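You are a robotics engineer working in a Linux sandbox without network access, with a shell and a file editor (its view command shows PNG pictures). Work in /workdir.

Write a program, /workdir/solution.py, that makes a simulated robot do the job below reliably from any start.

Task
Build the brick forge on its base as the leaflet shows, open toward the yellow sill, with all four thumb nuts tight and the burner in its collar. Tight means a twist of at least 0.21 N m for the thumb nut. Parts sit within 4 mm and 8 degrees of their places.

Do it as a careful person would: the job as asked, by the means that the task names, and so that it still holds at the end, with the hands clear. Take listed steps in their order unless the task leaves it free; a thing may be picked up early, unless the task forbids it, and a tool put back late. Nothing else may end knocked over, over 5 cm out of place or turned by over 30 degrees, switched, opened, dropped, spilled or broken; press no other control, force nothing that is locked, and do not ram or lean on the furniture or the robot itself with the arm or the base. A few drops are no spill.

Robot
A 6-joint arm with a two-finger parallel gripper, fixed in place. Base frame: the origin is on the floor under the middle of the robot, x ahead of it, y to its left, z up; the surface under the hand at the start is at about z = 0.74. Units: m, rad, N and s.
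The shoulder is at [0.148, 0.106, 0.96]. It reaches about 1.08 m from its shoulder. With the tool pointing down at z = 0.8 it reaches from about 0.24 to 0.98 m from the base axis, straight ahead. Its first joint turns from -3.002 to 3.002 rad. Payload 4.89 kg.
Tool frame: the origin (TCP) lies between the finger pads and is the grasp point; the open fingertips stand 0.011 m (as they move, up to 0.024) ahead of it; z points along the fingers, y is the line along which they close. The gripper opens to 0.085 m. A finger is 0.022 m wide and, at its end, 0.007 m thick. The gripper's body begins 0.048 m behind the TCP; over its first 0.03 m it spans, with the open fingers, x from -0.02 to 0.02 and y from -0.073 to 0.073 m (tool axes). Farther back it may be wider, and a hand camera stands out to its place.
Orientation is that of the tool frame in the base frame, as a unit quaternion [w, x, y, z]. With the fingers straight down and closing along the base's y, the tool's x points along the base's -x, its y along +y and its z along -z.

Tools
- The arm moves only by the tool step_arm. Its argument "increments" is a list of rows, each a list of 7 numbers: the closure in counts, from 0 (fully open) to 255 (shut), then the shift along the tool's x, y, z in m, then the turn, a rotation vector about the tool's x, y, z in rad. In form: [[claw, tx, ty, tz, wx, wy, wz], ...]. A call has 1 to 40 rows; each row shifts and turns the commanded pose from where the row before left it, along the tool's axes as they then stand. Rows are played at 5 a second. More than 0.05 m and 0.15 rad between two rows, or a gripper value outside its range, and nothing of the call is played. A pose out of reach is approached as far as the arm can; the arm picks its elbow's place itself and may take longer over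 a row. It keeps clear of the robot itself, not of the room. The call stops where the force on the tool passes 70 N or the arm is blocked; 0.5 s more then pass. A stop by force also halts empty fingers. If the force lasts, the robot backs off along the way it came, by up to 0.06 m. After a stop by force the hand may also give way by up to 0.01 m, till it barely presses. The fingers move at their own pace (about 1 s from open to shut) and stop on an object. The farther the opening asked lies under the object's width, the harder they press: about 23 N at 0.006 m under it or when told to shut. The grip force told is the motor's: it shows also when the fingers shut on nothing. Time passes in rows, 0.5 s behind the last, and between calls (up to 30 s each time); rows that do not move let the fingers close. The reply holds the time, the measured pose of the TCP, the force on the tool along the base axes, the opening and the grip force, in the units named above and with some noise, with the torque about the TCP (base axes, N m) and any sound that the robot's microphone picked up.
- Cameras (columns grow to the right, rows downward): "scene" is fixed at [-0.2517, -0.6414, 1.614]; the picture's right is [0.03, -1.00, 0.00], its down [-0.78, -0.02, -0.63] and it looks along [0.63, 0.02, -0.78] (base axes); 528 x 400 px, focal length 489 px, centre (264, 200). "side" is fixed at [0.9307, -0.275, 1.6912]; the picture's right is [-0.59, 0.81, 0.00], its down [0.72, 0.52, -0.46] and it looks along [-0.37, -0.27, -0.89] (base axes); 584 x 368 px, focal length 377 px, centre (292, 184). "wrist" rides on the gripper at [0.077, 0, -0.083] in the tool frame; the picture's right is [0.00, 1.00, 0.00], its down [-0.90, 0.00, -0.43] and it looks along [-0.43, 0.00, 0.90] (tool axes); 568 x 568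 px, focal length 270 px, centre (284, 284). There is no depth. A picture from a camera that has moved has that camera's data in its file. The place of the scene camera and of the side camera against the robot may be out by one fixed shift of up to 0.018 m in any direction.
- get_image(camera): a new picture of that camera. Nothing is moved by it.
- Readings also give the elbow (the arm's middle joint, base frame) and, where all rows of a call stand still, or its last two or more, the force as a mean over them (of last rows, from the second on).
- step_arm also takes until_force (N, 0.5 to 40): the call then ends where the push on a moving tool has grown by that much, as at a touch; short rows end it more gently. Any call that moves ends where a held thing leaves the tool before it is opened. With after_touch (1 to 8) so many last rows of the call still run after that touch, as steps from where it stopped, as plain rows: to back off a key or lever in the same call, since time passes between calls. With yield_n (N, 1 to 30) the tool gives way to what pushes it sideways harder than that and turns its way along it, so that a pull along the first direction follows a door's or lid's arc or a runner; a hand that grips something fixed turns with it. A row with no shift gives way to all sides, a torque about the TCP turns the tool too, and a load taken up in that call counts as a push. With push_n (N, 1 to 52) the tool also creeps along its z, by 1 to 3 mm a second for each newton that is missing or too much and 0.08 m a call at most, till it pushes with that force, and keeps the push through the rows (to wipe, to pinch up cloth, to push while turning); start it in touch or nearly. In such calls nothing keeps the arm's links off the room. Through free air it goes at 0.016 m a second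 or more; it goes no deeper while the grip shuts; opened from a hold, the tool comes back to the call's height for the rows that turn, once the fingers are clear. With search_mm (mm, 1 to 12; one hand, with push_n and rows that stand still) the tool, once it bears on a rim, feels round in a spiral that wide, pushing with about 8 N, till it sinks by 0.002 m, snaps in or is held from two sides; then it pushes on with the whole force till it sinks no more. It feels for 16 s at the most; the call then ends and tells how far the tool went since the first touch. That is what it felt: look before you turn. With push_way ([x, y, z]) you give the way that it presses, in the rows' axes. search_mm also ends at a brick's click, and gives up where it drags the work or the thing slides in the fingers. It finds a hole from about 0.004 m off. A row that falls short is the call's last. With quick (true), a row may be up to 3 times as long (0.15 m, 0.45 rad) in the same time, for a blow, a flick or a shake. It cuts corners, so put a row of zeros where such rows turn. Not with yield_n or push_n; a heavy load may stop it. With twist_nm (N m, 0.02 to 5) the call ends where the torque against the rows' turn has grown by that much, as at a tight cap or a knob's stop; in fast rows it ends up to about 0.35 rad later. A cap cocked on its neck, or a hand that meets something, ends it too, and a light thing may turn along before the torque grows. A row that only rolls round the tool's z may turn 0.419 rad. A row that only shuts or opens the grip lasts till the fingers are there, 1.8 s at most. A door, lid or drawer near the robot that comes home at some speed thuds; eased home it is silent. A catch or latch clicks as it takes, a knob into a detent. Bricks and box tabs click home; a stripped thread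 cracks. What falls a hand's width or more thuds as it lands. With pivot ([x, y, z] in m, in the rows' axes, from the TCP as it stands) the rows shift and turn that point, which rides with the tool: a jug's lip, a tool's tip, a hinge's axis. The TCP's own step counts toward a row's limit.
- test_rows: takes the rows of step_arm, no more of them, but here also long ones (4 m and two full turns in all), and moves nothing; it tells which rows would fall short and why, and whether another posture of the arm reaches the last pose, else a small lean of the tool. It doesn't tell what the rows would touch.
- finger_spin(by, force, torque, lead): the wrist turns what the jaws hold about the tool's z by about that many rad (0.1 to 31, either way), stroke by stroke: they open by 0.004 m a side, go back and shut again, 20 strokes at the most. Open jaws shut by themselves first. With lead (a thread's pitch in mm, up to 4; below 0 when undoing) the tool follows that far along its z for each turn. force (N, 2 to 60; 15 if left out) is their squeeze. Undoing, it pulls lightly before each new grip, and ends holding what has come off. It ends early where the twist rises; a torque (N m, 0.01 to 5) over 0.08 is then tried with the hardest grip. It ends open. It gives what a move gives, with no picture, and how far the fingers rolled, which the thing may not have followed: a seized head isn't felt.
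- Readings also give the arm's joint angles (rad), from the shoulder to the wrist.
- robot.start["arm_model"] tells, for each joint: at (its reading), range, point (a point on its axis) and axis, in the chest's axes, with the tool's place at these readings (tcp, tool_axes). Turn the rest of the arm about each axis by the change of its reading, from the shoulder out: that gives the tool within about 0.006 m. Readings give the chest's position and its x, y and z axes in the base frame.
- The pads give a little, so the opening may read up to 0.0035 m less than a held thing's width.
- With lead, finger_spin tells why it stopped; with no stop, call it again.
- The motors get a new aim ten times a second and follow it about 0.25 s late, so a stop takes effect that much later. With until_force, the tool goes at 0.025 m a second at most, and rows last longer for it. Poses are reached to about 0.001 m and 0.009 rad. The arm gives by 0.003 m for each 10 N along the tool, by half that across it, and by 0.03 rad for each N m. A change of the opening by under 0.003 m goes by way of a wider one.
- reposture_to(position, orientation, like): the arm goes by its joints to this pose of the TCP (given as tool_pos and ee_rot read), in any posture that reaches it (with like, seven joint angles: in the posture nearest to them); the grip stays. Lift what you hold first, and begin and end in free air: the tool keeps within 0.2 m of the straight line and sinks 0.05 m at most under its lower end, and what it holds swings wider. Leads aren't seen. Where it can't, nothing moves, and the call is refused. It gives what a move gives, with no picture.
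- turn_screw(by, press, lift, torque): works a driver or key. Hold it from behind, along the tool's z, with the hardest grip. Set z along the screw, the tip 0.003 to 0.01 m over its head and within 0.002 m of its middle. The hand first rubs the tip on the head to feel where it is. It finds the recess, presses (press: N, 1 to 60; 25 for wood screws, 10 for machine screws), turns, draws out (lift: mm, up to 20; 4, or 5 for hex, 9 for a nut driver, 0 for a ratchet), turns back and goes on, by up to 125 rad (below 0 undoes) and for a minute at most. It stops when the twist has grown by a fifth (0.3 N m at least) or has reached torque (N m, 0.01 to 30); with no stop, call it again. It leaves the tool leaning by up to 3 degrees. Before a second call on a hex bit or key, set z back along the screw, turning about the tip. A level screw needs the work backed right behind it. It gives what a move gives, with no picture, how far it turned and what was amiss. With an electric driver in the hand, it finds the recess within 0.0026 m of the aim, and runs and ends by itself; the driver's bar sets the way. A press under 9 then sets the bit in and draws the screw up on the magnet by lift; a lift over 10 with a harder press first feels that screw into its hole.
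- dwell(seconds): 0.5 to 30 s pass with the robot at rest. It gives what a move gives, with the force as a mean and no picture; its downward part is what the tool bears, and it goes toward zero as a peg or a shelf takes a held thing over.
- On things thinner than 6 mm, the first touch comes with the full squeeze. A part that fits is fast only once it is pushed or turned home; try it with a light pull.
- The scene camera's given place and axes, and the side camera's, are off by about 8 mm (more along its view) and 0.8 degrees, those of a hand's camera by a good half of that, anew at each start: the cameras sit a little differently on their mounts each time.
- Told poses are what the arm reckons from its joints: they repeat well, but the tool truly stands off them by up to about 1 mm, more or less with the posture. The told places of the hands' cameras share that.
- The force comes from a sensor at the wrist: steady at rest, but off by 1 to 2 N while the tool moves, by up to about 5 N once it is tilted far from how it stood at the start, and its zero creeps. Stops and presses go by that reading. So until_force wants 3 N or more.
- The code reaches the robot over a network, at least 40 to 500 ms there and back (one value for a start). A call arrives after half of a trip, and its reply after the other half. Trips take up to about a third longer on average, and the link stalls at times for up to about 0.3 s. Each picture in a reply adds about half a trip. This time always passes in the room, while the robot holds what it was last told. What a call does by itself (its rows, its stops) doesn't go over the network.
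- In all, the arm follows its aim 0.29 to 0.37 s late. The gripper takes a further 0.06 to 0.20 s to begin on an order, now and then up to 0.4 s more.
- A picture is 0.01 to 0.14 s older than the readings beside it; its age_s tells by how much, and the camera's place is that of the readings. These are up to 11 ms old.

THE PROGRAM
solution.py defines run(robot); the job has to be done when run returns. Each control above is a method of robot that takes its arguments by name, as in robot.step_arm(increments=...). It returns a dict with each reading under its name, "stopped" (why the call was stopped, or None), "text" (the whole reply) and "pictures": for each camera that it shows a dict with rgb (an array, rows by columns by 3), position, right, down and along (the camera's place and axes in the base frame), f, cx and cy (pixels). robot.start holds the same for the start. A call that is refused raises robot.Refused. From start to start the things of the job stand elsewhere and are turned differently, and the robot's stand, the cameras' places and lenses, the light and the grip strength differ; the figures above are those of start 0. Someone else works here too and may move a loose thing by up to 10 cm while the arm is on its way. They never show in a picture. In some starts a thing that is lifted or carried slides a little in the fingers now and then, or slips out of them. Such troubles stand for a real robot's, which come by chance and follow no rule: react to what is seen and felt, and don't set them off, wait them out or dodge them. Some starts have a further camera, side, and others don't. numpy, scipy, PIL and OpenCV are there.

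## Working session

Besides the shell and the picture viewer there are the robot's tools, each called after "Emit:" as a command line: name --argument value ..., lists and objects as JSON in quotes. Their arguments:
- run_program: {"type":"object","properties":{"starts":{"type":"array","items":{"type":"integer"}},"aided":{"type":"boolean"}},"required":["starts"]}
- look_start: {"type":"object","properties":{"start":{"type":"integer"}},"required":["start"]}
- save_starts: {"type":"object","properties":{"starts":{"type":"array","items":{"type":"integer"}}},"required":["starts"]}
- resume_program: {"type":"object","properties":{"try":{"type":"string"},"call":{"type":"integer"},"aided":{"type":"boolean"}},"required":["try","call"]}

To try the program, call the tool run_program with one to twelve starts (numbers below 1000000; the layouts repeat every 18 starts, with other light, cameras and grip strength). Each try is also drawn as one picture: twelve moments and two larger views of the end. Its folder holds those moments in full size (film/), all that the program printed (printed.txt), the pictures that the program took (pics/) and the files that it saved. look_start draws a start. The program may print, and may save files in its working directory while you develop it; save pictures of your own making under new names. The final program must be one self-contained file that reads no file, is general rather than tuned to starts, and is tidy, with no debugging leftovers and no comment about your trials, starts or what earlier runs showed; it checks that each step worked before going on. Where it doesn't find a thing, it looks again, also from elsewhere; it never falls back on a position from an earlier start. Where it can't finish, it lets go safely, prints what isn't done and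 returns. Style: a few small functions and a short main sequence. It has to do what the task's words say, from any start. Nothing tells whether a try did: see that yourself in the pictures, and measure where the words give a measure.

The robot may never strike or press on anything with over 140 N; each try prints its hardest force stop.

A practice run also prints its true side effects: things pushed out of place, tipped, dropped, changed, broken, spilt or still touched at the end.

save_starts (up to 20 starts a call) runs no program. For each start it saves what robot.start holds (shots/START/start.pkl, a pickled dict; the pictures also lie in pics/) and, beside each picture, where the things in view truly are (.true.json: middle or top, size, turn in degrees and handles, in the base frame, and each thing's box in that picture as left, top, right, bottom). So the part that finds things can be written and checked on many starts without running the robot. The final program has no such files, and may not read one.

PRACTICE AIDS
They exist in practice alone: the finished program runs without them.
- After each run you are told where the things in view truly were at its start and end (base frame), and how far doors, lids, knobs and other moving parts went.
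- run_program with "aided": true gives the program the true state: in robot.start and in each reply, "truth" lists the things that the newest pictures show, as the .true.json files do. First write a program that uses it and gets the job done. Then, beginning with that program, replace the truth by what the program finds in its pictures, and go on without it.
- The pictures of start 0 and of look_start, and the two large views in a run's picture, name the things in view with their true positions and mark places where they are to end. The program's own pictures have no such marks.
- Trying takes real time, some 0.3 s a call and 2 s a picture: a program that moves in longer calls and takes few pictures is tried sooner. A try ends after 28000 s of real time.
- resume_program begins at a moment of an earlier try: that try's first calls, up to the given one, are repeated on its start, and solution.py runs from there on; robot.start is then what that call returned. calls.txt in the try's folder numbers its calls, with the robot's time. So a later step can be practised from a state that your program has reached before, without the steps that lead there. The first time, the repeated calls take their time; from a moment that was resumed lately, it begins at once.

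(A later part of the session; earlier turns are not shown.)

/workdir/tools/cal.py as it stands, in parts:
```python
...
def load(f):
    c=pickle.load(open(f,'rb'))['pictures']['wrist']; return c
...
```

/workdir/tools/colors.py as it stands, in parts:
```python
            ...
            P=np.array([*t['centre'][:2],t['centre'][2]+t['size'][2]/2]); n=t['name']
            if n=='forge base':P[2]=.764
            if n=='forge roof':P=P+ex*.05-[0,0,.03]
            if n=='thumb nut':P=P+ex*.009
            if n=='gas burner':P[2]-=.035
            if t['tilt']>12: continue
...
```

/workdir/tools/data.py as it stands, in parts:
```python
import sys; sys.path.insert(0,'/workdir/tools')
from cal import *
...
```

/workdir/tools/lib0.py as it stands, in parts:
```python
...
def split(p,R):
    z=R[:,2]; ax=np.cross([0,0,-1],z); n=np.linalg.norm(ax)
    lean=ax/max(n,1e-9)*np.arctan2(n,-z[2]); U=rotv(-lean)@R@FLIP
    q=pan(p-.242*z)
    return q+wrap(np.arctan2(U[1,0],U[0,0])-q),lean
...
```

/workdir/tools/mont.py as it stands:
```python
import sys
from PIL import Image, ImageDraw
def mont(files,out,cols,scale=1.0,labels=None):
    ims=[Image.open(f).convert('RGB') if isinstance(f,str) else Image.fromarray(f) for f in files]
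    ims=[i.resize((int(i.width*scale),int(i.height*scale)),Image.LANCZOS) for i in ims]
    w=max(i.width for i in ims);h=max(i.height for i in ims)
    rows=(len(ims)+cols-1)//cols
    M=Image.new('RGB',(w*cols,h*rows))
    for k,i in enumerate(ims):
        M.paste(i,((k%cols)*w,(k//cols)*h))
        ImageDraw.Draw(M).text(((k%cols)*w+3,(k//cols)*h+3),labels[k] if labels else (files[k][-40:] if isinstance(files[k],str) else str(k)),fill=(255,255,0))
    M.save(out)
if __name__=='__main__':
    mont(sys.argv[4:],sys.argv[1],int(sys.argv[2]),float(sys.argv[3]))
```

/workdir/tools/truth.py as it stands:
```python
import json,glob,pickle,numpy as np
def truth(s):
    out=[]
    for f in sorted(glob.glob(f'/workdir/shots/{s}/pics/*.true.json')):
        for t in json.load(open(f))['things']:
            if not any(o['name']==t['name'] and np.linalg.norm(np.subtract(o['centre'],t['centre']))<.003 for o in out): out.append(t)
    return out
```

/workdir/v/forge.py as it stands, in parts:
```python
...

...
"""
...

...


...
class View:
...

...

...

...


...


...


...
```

View /workdir/v/a.png

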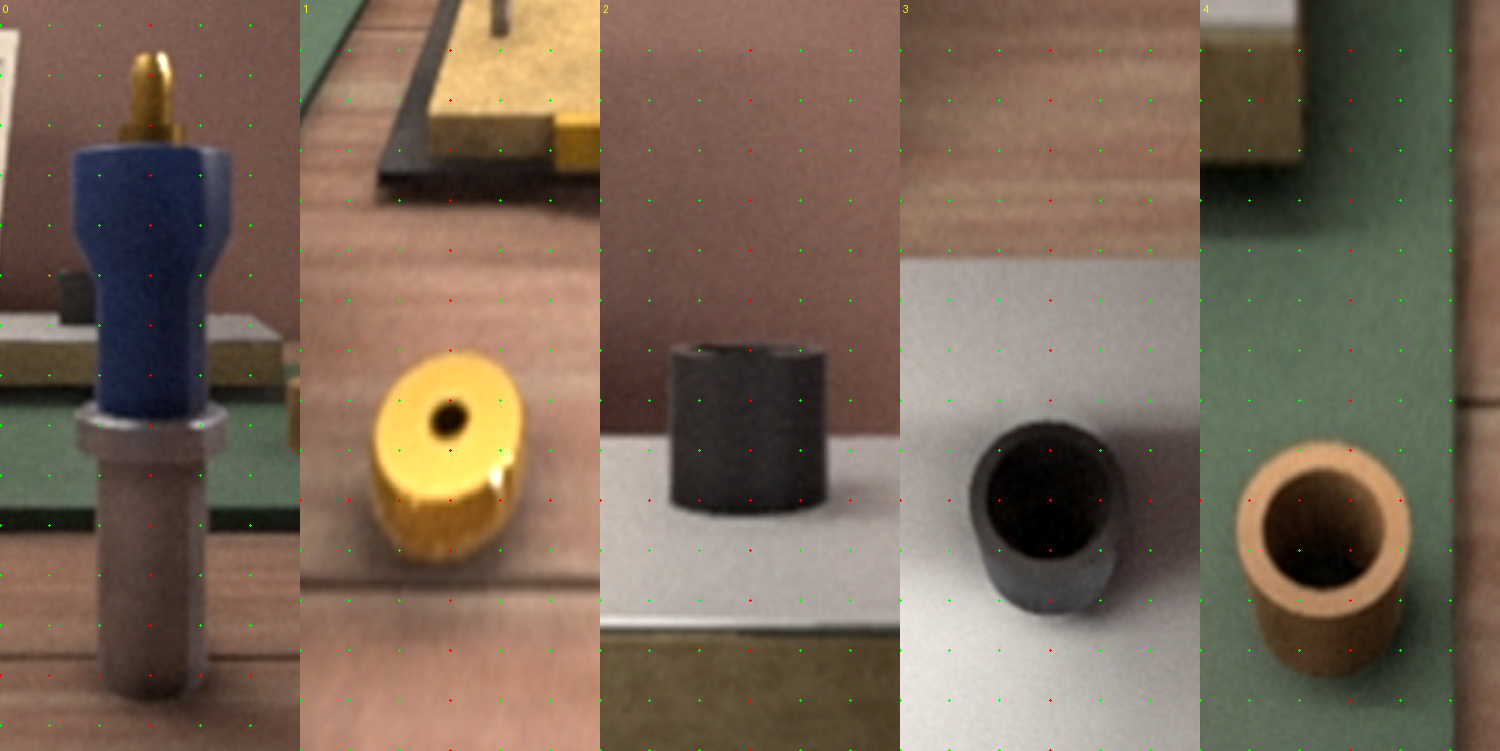

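View /workdir/v/b.png

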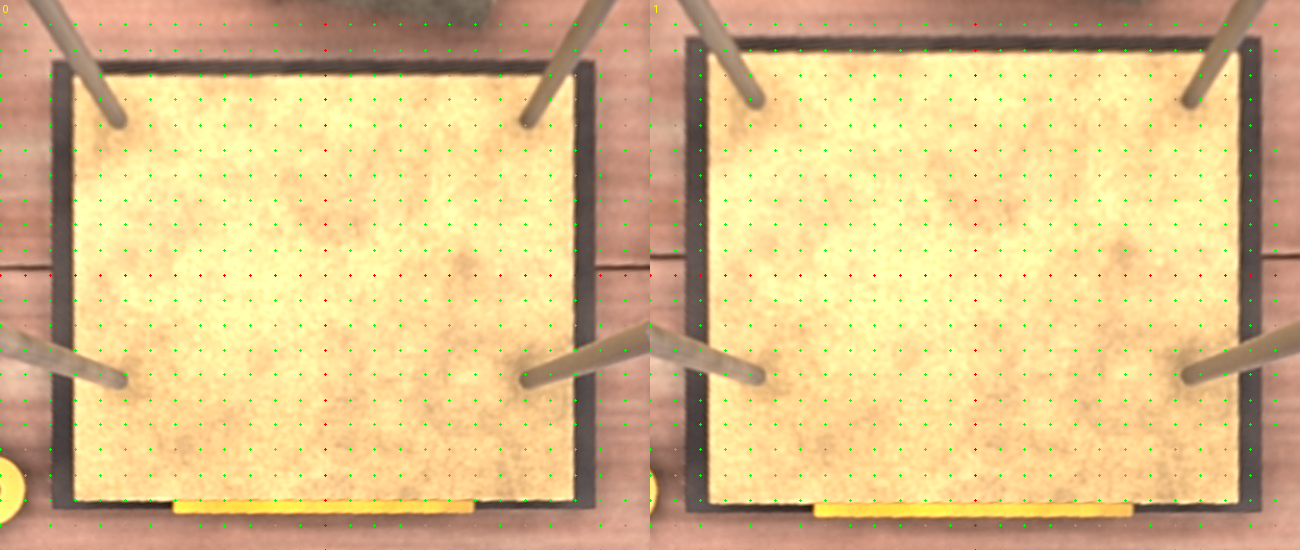

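```bash
cd /workdir
mkdir -p src; cat > src/a_model.py <<'E'
"""Builds the brick forge: three courses of bricks, the roof, four thumb nuts and the burner.

The wrist camera is calibrated on the bench, and every part is found by fitting its edges to the
pictures.  Each part is looked at before it is picked, again in the hand, and again in its place.
"""
import itertools
from collections import namedtuple

import cv2
import numpy as np
from scipy import ndimage
from scipy.optimize import least_squares
from scipy.spatial.transform import Rotation

X, Y, Z = np.eye(3)


# ---------------------------------------------------------------- geometry

def pose(position=(0, 0, 0), turn=(0, 0, 0)):
    frame = np.eye(4)
    frame[:3, :3] = Rotation.from_rotvec(turn).as_matrix()
    frame[:3, 3] = position
    return frame


def shifted(frame, step):
    return pose(step) @ frame


def carry(frame, points):
    return points @ frame[:3, :3].T + frame[:3, 3]


def turn_of(frame):
    return Rotation.from_matrix(frame[:3, :3]).as_rotvec()


def unit(vector):
    return vector / (np.linalg.norm(vector, axis=-1, keepdims=True) + 1e-12)


def heading(angle):
    return np.array([np.cos(angle), np.sin(angle), 0])


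def bearing(vector):
    return np.arctan2(vector[1], vector[0])


def wrap(angle):
    return (angle + np.pi) % (2 * np.pi) - np.pi


def swing(start, end):
    """The shortest turn that takes one direction to another."""
    axis = np.cross(start, end)
    return unit(axis) * np.arctan2(np.linalg.norm(axis), start @ end)


def apart(a, b):
    return np.linalg.norm(a[:3, 3] - b[:3, 3])


inv = np.linalg.inv

# ---------------------------------------------------------------- the things

Solid = namedtuple("Solid", "middle half round")


def block(x, y, z):
    """A box from its spans in mm; a single number is a span to both sides."""
    spans = np.array([(-s, s) if np.isscalar(s) else s for s in (x, y, z)]) / 1000
    return Solid(spans.mean(1), abs(spans[:, 1] - spans[:, 0]) / 2, False)


def drum(radius, z, x=0, y=0):
    return block((x - radius, x + radius), (y - radius, y + radius), z)._replace(round=True)


def brick(length, *holes):
    return [block(length / 2, 18, 16)], [(x, 0, z, 5) for x in holes for z in (-16, 16)]


RODS = [(x, y) for y in (52, -52) for x in (-82, 82)]
BENCH, FLOOR, ROD_TOP = 0.74, 0.764, 0.892

# Solids and the rims of holes (x, y, z, radius in mm).  The base has its sill toward -y.
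MODELS = {
    "long": brick(200, -82, 82),
    "medium": brick(140, -52, 52),
    "short": brick(103, 33.5),
    "plain": brick(125),
    "roof": ([block(100, 70, 11), drum(16, (11, 41))], [(x, y, 11, 5) for x, y in RODS] + [(0, 0, 41, 12)]),
    "nut": ([drum(15, (-3, 8)), drum(9, (-8, -3))], [(0, 0, 8, 4), (0, 0, -8, 4)]),
    "burner": ([drum(11, (-62, 22)), drum(15, (-17, -11)), drum(16, (28, 41)), drum(4, (41, 61))], []),
    "base": ([block(115, (-105, 85), (-24, -18)), block(100, (-100, 70), (-18, 0)),
              block(60, (-105, -100), (-18, 0))] + [drum(4, (0, 128), x, y) for x, y in RODS], []),
}
BRICKS = ("long", "medium", "short", "plain")

# Log colour ratios (red / green, green / blue) less those of the bench's wood.
TINTS = {"long": (-.10, .13), "medium": (0, .15), "short": (-.16, 0), "plain": (.05, .02),
         "roof": (-.22, -.14), "base": (-.08, .23)}


def fingertip(opening):
    """How far the fingertips stand ahead of the tool's origin."""
    return 0.024 - 1.8 * opening ** 2


def hand_solids(opening):
    gap, tip = opening * 500, fingertip(opening) * 1000
    finger = [(11, 0, 8, tip - 20, tip), (12, 0, 13, tip - 40, tip - 20), (19, 0, 34, -48, tip - 40)]
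    return [block(x, (side * (gap + inner), side * (gap + outer)), (back, front))
            for x, inner, outer, back, front in finger for side in (-1, 1)] + [
        block(20, 60 + gap * 0.32, (-100, -48)), drum(40, (-200, -100)), block((-56, -28), 19, (-130, -83)),
        block((68, 98), 20, (-115, -84)), block((56, 68), 20, (-115, -91))]


def grid(*spans):
    return np.stack(np.meshgrid(*spans, indexing="ij"), -1).reshape(-1, len(spans))


def skin(solids, step):
    """Points on the solids' surfaces, about one step apart."""
    out = []
    for middle, half, is_round in solids:
        spans = [np.linspace(-1, 1, int(2 * h / step) + 2) for h in half]
        points = np.vstack([grid(*[(-1, 1) if j == i else spans[j] for j in range(3)]) for i in range(3)])
        if is_round:
            points[:, :2] = unit(points[:, :2]) * abs(points[:, :2]).max(1, keepdims=True)
        out.append(middle + points * half)
    return np.vstack(out)


def hidden(solids, frame, eye, points):
    """Whether the way from each point to the eye leads through one of the solids."""
    to_local = inv(frame)
    points = carry(to_local, points)
    way = carry(to_local, eye) - points + 1e-9
    out = np.zeros(len(points), bool)
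    for middle, half, is_round in solids:
        p, half = points - middle, half - 0.0003
        first, last = np.sort([(-half - p) / way, (half - p) / way], axis=0)
        if is_round:
            a, b = (way[:, :2] ** 2).sum(1), (p * way)[:, :2].sum(1)
            root = np.sqrt(np.maximum(b * b - a * ((p[:, :2] ** 2).sum(1) - half[0] ** 2), 0))
            first[:, :2], last[:, :2] = ((-b - root) / a)[:, None], ((-b + root) / a)[:, None]
        out |= first.max(1).clip(min=0) < last.min(1).clip(max=1)
    return out


def edges(kind, eye):
    """Points along a thing's edges and outline for this eye, with the edges' directions."""
    def line(middle, axis, half):
        steps = np.linspace(-1, 1, int(half / 0.002) + 3)[1:-1, None]
        return np.hstack([middle + steps * half * axis, np.tile(axis, (len(steps), 1))])

    def circle(middle, radius):
        spokes = np.array([heading(a) for a in np.linspace(0, 2 * np.pi, int(radius * 1500) + 10, False)])
        return np.hstack([middle + radius * spokes, np.cross(Z, spokes)])

    solids, holes = MODELS[kind]
    out = [circle(np.array(hole[:3]) / 1000, hole[3] / 1000) for hole in holes]
    for middle, half, is_round in solids:
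        if is_round:
            toward = eye - middle
            spread = np.arccos(min(1, half[0] / np.hypot(*toward[:2])))
            out += [circle(middle + side * half[2] * Z, half[0]) for side in (-1, 1)]
            out += [line(middle + half[0] * heading(bearing(toward) + side * spread), Z, half[2]) for side in (-1, 1)]
        else:
            for i, axis in enumerate(np.eye(3)):
                corners = grid(*[(0,) if j == i else (-1, 1) for j in range(3)])
                out += [line(middle + corner * half, axis, half[i]) for corner in corners]
    return np.hsplit(np.vstack(out), 2)


class Thing:
    def __init__(self, kind, frame, support=0.0):
        self.kind, self.frame, self.support = kind, frame, support
        self.solids = MODELS[kind][0]

    def points(self, step):
        return carry(self.frame, skin(self.solids, step))

E
cat > src/b_vision.py <<'E'

# ---------------------------------------------------------------- seeing

class View:
    """A picture of the wrist camera, with the camera's place and the hand that is in the way."""

    def __init__(self, picture, tool, opening, mount):
        self.rgb, self.f = picture["rgb"], picture["f"]
        self.centre = np.array([picture["cx"], picture["cy"]]) - 0.5
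        self.told = pose(picture["position"])
        self.told[:3, :3] = np.column_stack([picture[axis] for axis in ("right", "down", "along")])
        self.frame, self.tool, self.opening = self.told @ mount, tool, opening
        smooth = cv2.GaussianBlur(self.rgb.astype("f4"), (0, 0), 0.7)
        self.shade = smooth @ np.array([[.33, 1.5, 0], [.34, -1.5, 1.2], [.33, 0, -1.2]], "f4")
        logs = np.log(smooth + 4) @ np.array([[1, 0, 0], [-1, 1, 1], [0, -1, 0]], "f4")
        wood = (logs[..., 0] > 0.12) & (logs[..., 0] > logs[..., 1]) & (logs[..., 2] > 3.3)
        self.logs, self.wood = logs, np.median(logs[wood] if wood.any() else logs[0], axis=0)

    @property
    def eye(self):
        return self.frame[:3, 3]

    def project(self, points):
        local = carry(inv(self.frame), points)
        return self.centre + self.f * local[..., :2] / local[..., 2:].clip(min=1e-3)

    def rays(self, pixels):
        return unit(np.c_[(pixels - self.centre) / self.f, np.ones(len(pixels))] @ self.frame[:3, :3].T)

    def on_plane(self, pixels, height):
        rays = self.rays(pixels)
        return self.eye + rays * ((height - self.eye[2]) / rays[:, 2:].clip(max=-1e-3))

    def shows(self, points, others=()):
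        pixels = self.project(points)
        free = ((pixels > 3) & (pixels < np.array(self.rgb.shape[1::-1]) - 4)).all(1)
        hand = [s._replace(half=s.half + 0.0015) for s in hand_solids(self.opening)[:7]]
        free &= ~hidden(hand, self.tool, self.eye, points)
        for other in others:
            free &= ~hidden(other.solids, other.frame, self.eye, points)
        return free

    def tint(self, pixels):
        return sample(self.logs, pixels) - self.wood


def sample(image, pixels):
    rows = np.asarray(pixels, "f4").reshape(len(pixels), -1, 2)
    values = cv2.remap(image, rows, None, cv2.INTER_LINEAR, borderMode=cv2.BORDER_REPLICATE)
    return values.reshape(pixels.shape[:-1] + image.shape[2:])


def calibrate(views):
    """How the camera truly sits against its told place, from spots that several pictures show."""
    sift, spots = cv2.SIFT_create(1500, contrastThreshold=0.008), []
    for view in views:
        keys, codes = sift.detectAndCompute(cv2.cvtColor(view.rgb, cv2.COLOR_RGB2GRAY), None)
        pixels = np.array([key.pt for key in keys]) - 0.25
        free = view.shows(view.eye + 0.3 * view.rays(pixels))
        spots.append((np.c_[(pixels - view.centre) / view.f, np.ones(len(pixels))][free], codes[free]))
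    pairs = [(i, j, spots[i][0][best.queryIdx], spots[j][0][best.trainIdx])
             for i, j in itertools.combinations(range(len(views)), 2)
             for best, second in cv2.BFMatcher().knnMatch(spots[i][1], spots[j][1], k=2)
             if best.distance < 0.75 * second.distance]
    first, second, ray_a, ray_b = map(np.array, zip(*pairs))

    def misses(mount):
        frames = np.array([view.told for view in views]) @ pose(mount[:3], mount[3:])
        a = unit(np.einsum("nij,nj->ni", frames[first, :3, :3], ray_a))
        b = unit(np.einsum("nij,nj->ni", frames[second, :3, :3], ray_b))
        line = frames[second, :3, 3] - frames[first, :3, 3]
        scale = np.sqrt((np.cross(a, line) ** 2 + np.cross(b, line) ** 2).sum(1))
        return np.r_[views[0].f * (line * np.cross(a, b)).sum(1) / scale, mount / 0.01]

    mount = np.zeros(6)
    for tolerance in (3, 1, 0.3):
        mount = least_squares(misses, mount, loss="cauchy", f_scale=tolerance, x_scale=0.001).x
    return pose(mount[:3], mount[3:])


def edge_misses(thing, view, reach, others):
    """For the visible edge points: the way across to the picture's edge (pixels), how clear
    that edge is (0 to 1), and how a small move of the thing would shift them."""
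    points, ways = edges(thing.kind, carry(inv(thing.frame), view.eye))
    points, ways = carry(thing.frame, points), ways @ thing.frame[:3, :3].T
    free = view.shows(points, [thing, *others])
    if not free.any():
        return np.zeros((0, 8))
    points, ways = points[free], ways[free]
    pixels = view.project(points)
    along = unit(view.project(points + 1e-4 * ways) - pixels)
    across = along[:, ::-1] * (1, -1)
    steps = np.arange(-reach - 1, reach + 1.1, 0.5)
    probes = pixels[:, None] + steps[:, None] * across[:, None]
    profile = sum(sample(view.shade, probes + side * along[:, None]) for side in (-1.3, 0, 1.3)) / 3
    slope = np.linalg.norm(profile[:, 2:] - profile[:, :-2], axis=2) / (profile[..., 0].mean(1)[:, None] + 15)
    left, mid, right = slope[:, :-2], slope[:, 1:-1], slope[:, 2:]
    clear = ((mid - 0.015) / 0.05).clip(0, 1) * ((mid >= left) & (mid > right))
    best = np.arange(len(points)), (clear * mid ** 0.5 * np.exp(-1.5 * (steps[2:-2] / reach) ** 2)).argmax(1)
    miss = steps[2:-2][best[1]] + 0.25 * ((right - left) / (2 * mid - left - right).clip(min=1e-6))[best].clip(-1, 1)
    gain = np.column_stack([((view.project(points + 1e-4 * axis) - pixels) * across).sum(1) for axis in (X, Y, Z)])
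    return np.column_stack([miss, clear[best], 1e4 * gain, 1e4 * np.cross(points - thing.frame[:3, 3], gain)])


def fit(thing, views, slack, others=(), reaches=(7, 5, 4, 3, 2, 2)):
    """The thing, moved so that its edges lie on those in the pictures.  slack tells how far it
    may be off along and about the room's axes; its support is the share of edges that were met."""
    start, thing = thing.frame, Thing(thing.kind, thing.frame.copy())
    firmness = np.diag(1 / np.square(slack))
    for reach in reaches:
        found = np.vstack([edge_misses(thing, view, reach, others) for view in views])
        miss, clear, gain = found[:, 0], found[:, 1], found[:, 2:]
        gone = np.r_[thing.frame[:3, 3] - start[:3, 3], turn_of(thing.frame @ inv(start))]
        step = np.zeros(6)
        for _ in range(5):
            weighted = gain.T * clear / (1 + ((miss - gain @ step) / (0.25 * reach)) ** 2)
            step = np.linalg.solve(weighted @ gain + firmness, weighted @ miss - firmness @ gone)
        thing.frame[:3, :3] = pose(turn=step[3:])[:3, :3] @ thing.frame[:3, :3]
        thing.frame[:3, 3] += step[:3]
        thing.support = (clear * (abs(miss - gain @ step) < 0.9)).sum() / max(len(miss), 30)
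    return thing


def rectangles(view, sizes, height, cell=0.002):
    """Where the picture shows a level face of one of these kinds and sizes: (score, kind, frame)."""
    middle = view.on_plane(view.centre[None] * (1, 0.75), height)[0]
    count = int(min(0.42, 1.1 * (view.eye[2] - height)) / cell)
    span = np.arange(-count, count + 1) * cell
    points = middle + grid(span, span, [0])
    pixels = view.project(points).reshape(len(span), -1, 2)
    free = view.shows(points).reshape(len(span), -1)
    tint = view.tint(pixels)
    shade = cv2.GaussianBlur(tint * np.array([2, 2, 1], "f4"), (0, 0), 0.6)
    alike = {kind: (np.exp(-((tint[..., :2] - TINTS[kind]) ** 2).sum(2) / 0.012) * free).astype("f4")
             for kind, _, _ in sizes}
    found = []
    for degrees in range(0, 180, 5):
        spin = cv2.getRotationMatrix2D((count, count), -degrees, 1)
        turned = cv2.warpAffine(shade, spin, free.shape, borderMode=cv2.BORDER_REPLICATE)
        slopes = np.gradient(turned, axis=(0, 1))
        for kind, length, width in sizes:
            rows, columns = round(length / cell / 2), round(width / cell / 2)
            ends = np.linalg.norm(cv2.blur(slopes[0], (2 * columns - 3, 1)), axis=2)
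            sides = np.linalg.norm(cv2.blur(slopes[1], (1, rows)), axis=2)
            ends = cv2.dilate(ends, np.ones((5, 1))).clip(max=0.12)
            sides = cv2.dilate(sides, np.ones((1, 3))).clip(max=0.12)
            rim = [np.roll(ends, s * rows, 0) for s in (-1, 1)]
            rim += [np.roll(sides, (s * rows // 2, t * columns), (0, 1)) for s in (-1, 1) for t in (-1, 1)]
            score = 6 / sum(0.12 / (edge + 1e-4) for edge in rim)
            score *= cv2.blur(cv2.warpAffine(alike[kind], spin, free.shape), (2 * columns - 3, 2 * rows - 3))
            for i, j in np.argwhere((score > 0.25) & (score == cv2.dilate(score, np.ones((15, 15))))):
                frame = pose(middle, np.radians(degrees) * Z) @ pose((span[i], span[j], 0))
                found.append((score[i, j], kind, frame))
    found.sort(key=lambda entry: -entry[0])
    kept = []
    for entry in found:
        if all(apart(entry[2], other[2]) > 0.025 or entry[1] != other[1] for other in kept):
            kept.append(entry)
    return kept

E
cat > tools/off.py <<'E'
import sys,os,pickle,time; sys.path.insert(0,'/workdir/tools')
import glob
src=''.join(open(f).read() for f in sorted(glob.glob('/workdir/src/[a-z]_*.py')))
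open('/workdir/v/forge.py','w').write(src); sys.path.insert(0,'/workdir/v')
from forge import *
import forge
from truth import truth
from mont import mont
np.set_printoptions(precision=4,suppress=True,linewidth=170)
NAMES=['first']+['sur%d'%i for i in range(6)]+['cal%d'%i for i in range(4)]
def mkview(f,mount=np.eye(4)):
    r=pickle.load(open(f,'rb')); p,q,w=r['pose']; T=pose(p); T[:3,:3]=Rotation.from_quat([*q[1:],q[0]]).as_matrix()
    return View(r['pictures']['wrist'],T,w,mount)
def mount_of(s):
    f=f'/workdir/v/mount{s}.npy'
    if not os.path.exists(f): np.save(f,calibrate(views_of(s,np.eye(4))))
    return np.load(f)
def views_of(s,m=None):
    m=mount_of(s) if m is None else m
    return [mkview(f'/workdir/runs/{"006" if s<9 else "007"}_start{s}/{n}.pkl',m) for n in NAMES]
KIND={'forge base':'base','forge roof':'roof','gas burner':'burner','thumb nut':'nut'}
def true_thing(t):
    k=KIND.get(t['name'],t['name'].split()[0]); F=pose(t['centre'],np.radians(t['yaw'])*Z)
    if k=='base': F=F@pose((0,.01,-.052))
    if k=='roof': F=F@pose((0,0,-.015))
    th=Thing(k,F); th.tilt=t['tilt']; return th
def true_things(s): return [true_thing(t) for t in truth(s)]
def draw(view,things,scale=2,others=()):
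    im=cv2.resize(np.clip(view.rgb*(125/np.median(view.rgb[:300,:,0])),0,255).astype('uint8'),None,fx=scale,fy=scale,interpolation=cv2.INTER_CUBIC)
    for t in things:
        p,_=edges(t.kind,carry(inv(t.frame),view.eye)); p=carry(t.frame,p); p=p[view.shows(p,[t,*others])]
        for u,v in (view.project(p)+.5)*scale-.5: cv2.circle(im,(int(u*16),int(v*16)),12,(0,255,255),-1,cv2.LINE_AA,4)
    return im
E
cat > tools/t1.py <<'E'
from off import *
for s in range(0,18,2):
    V=views_of(s); T=true_things(s); out=[]
    t0=time.time()
    for t in T:
        if t.tilt>30: continue
        f=fit(t,V[1:],[.01]*3+[.2]*3); d=(f.frame[:3,3]-t.frame[:3,3])*1000
        out.append(f'{t.kind[:3]} {np.round(d,1)} {np.degrees(np.arccos(min(1,f.frame[2,2]))):.0f}/{t.tilt} s{f.support:.2f}')
    print(s,round(time.time()-t0,1),'; '.join(out[:2]+out[3:5]+out[6:7]+out[9:14]))
V=views_of(1);T=[fit(t,V[1:],[.01]*3+[.2]*3) for t in true_things(1)]
mont([draw(V[i],T,1.5) for i in (10,6)],'/workdir/v/a.png',2)
E
python3 tools/t1.py
```

```text
0 2.0 bas [ 0.2  0.8 -0.6] 0/0 s0.82; lon [-0.1  0.1 -0.1] 0/0 s0.92; sho [ 0.6  0.2 -0.8] 9/9 s0.78; med [ 0.3  0.4 -0.3] 22/22 s0.91; pla [-0.5 -0.1  0. ] 6/6 s0.83; sho [ 0.8  0.2 -0.4] 0/0 s0.85; roo [ 0.4  0.3 -0.8] 0/0 s0.96; bur [0.2 1.2 1.4] 0/0 s0.73; nut [1.8 0.1 0.7] 7/0 s0.66; nut [ 0.6  0.  -1.5] 7/0 s0.66
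2 1.9 bas [-0.2 -0.4  0.7] 0/0 s0.79; lon [-0.2  0.3  0.9] 0/0 s0.89; sho [0.1 0.  1. ] 0/0 s0.82; med [0.1 0.6 0.8] 0/0 s0.93; pla [-0.3  0.3  0.7] 1/0 s0.98; sho [0.1 0.3 1. ] 1/0 s0.80; roo [-0.7  0.2  0.7] 0/0 s0.95; bur [-0.2 -0.3  2.1] 1/0 s0.73; nut [-0.7 -0.4  1.6] 5/0 s0.77; nut [-1.2  1.4  2.2] 6/0 s0.78
4 2.1 bas [ 0.7 -0.  -0.2] 0/0 s0.80; lon [ 0.6  0.2 -1.1] 1/0 s0.90; sho [ 0.5  0.1 -0.6] 1/0 s0.79; med [ 0.4  0.7 -1. ] 1/0 s0.94; pla [ 0.1 -0.2 -1.3] 6/6 s0.94; sho [ 0.4  0.8 -0.9] 1/0 s0.78; roo [-0.1 -0.2 -1.1] 0/0 s0.94; bur [-0.6 -0.6  0.7] 2/0 s0.73; nut [ 1.2  1.6 -1. ] 4/0 s0.74; nut [ 0.9  0.6 -1. ] 3/0 s0.82
6 2.1 bas [1.2 1.1 0.3] 0/0 s0.81; lon [0.5 1.6 1.6] 1/0 s0.89; sho [1.5 1.  0.4] 0/0 s0.81; med [1.  1.3 1. ] 1/0 s0.94; pla [ 0.8  0.8 -0.8] 5/5 s0.87; sho [0.5 1.2 0.7] 1/0 s0.85; roo [1.1 0.9 0. ] 0/0 s0.95; bur [0.2 1.1 2.2] 0/0 s0.76; nut [-0.2  1.7  1.5] 4/0 s0.68; nut [0.6 1.4 2.2] 4/0 s0.79
8 2.1 bas [-0.3  0.3  1.1] 0/0 s0.78; lon [-0.6  0.9  0.7] 2/0 s0.90; sho [-0.2 -0.1  0.6] 7/7 s0.75; med [-0.5  0.7  0.7] 1/0 s0.88; pla [0.  0.3 0.4] 1/0 s0.87; sho [-0.3  0.2  0.7] 0/0 s0.75; roo [0.  0.2 0.3] 0/0 s0.91; bur [-0.6 -0.5  2.6] 0/0 s0.68; nut [-0.5  0.2  0.9] 3/0 s0.69; nut [-0.7  0.1  1.1] 2/0 s0.68
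10 2.1 bas [-0.9 -0.2 -0.1] 0/0 s0.81; lon [-1.4 -0.2 -0.6] 0/0 s0.90; sho [-0.9  0.7 -0.2] 0/0 s0.85; med [-1.4  0.6 -0.5] 0/0 s0.95; pla [-1.1  0.8 -0.2] 0/0 s0.95; sho [-0.9 -0.3  0.1] 0/0 s0.81; roo [-0.5  0.  -0.7] 0/0 s0.96; bur [-1.4  0.5  0.9] 1/0 s0.74; nut [-1.  -1.1 -1.2] 9/0 s0.68; nut [-1.9 -0.4  0.5] 5/0 s0.70
12 2.0 bas [-2.   0.5  0.5] 0/0 s0.81; lon [-2.5  0.  -0.2] 1/0 s0.91; sho [-2.   0.5  0.7] 0/0 s0.79; med [-2.6 -0.3 -0.1] 1/0 s0.95; pla [-2.2  0.3  0.4] 1/0 s0.92; sho [-2.3 -0.1  0.5] 0/0 s0.78; roo [-1.9  0.4 -0.3] 0/0 s0.91; bur [-2.3  0.9  2. ] 1/0 s0.76; nut [-1.5  0.5  1. ] 4/0 s0.70; nut [-1.3  0.1  0.8] 6/0 s0.63
14 1.9 bas [-0.6 -0.3 -0. ] 0/0 s0.84; lon [-0.4 -0.2 -0.2] 0/0 s0.91; sho [-0.3  0.3  0.2] 0/0 s0.77; med [-0.3 -0.3 -0.1] 0/0 s0.94; pla [-0.6 -0.4  0.1] 0/0 s0.93; sho [-0.9  0.3 -0.1] 0/0 s0.78; roo [-0.7 -0.1 -0.4] 0/0 s0.96; nut [ 0.3  1.3 -0.7] 4/0 s0.81; nut [ 0.3 -0.7  0.2] 6/0 s0.74; nut [-0.9 -0.9  0.6] 4/0 s0.72
16 2.0 bas [-0.8  0.2  0.1] 0/0 s0.82; lon [-0.7 -0.5 -0.2] 1/0 s0.87; sho [-0.7 -0.5  0.2] 0/0 s0.85; med [-0.8  0.1 -0.1] 0/0 s0.93; pla [-1.2 -0.4  0.1] 7/7 s0.89; sho [-0.5 -0.2 -0.3] 2/0 s0.74; roo [-0.6 -0.3 -0.1] 0/0 s0.96; bur [-1.   0.1  2.1] 0/0 s0.71; nut [-0.3 -0.4 -0.5] 3/0 s0.85; nut [-0.2  0.3 -0.7] 4/0 s0.75
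```

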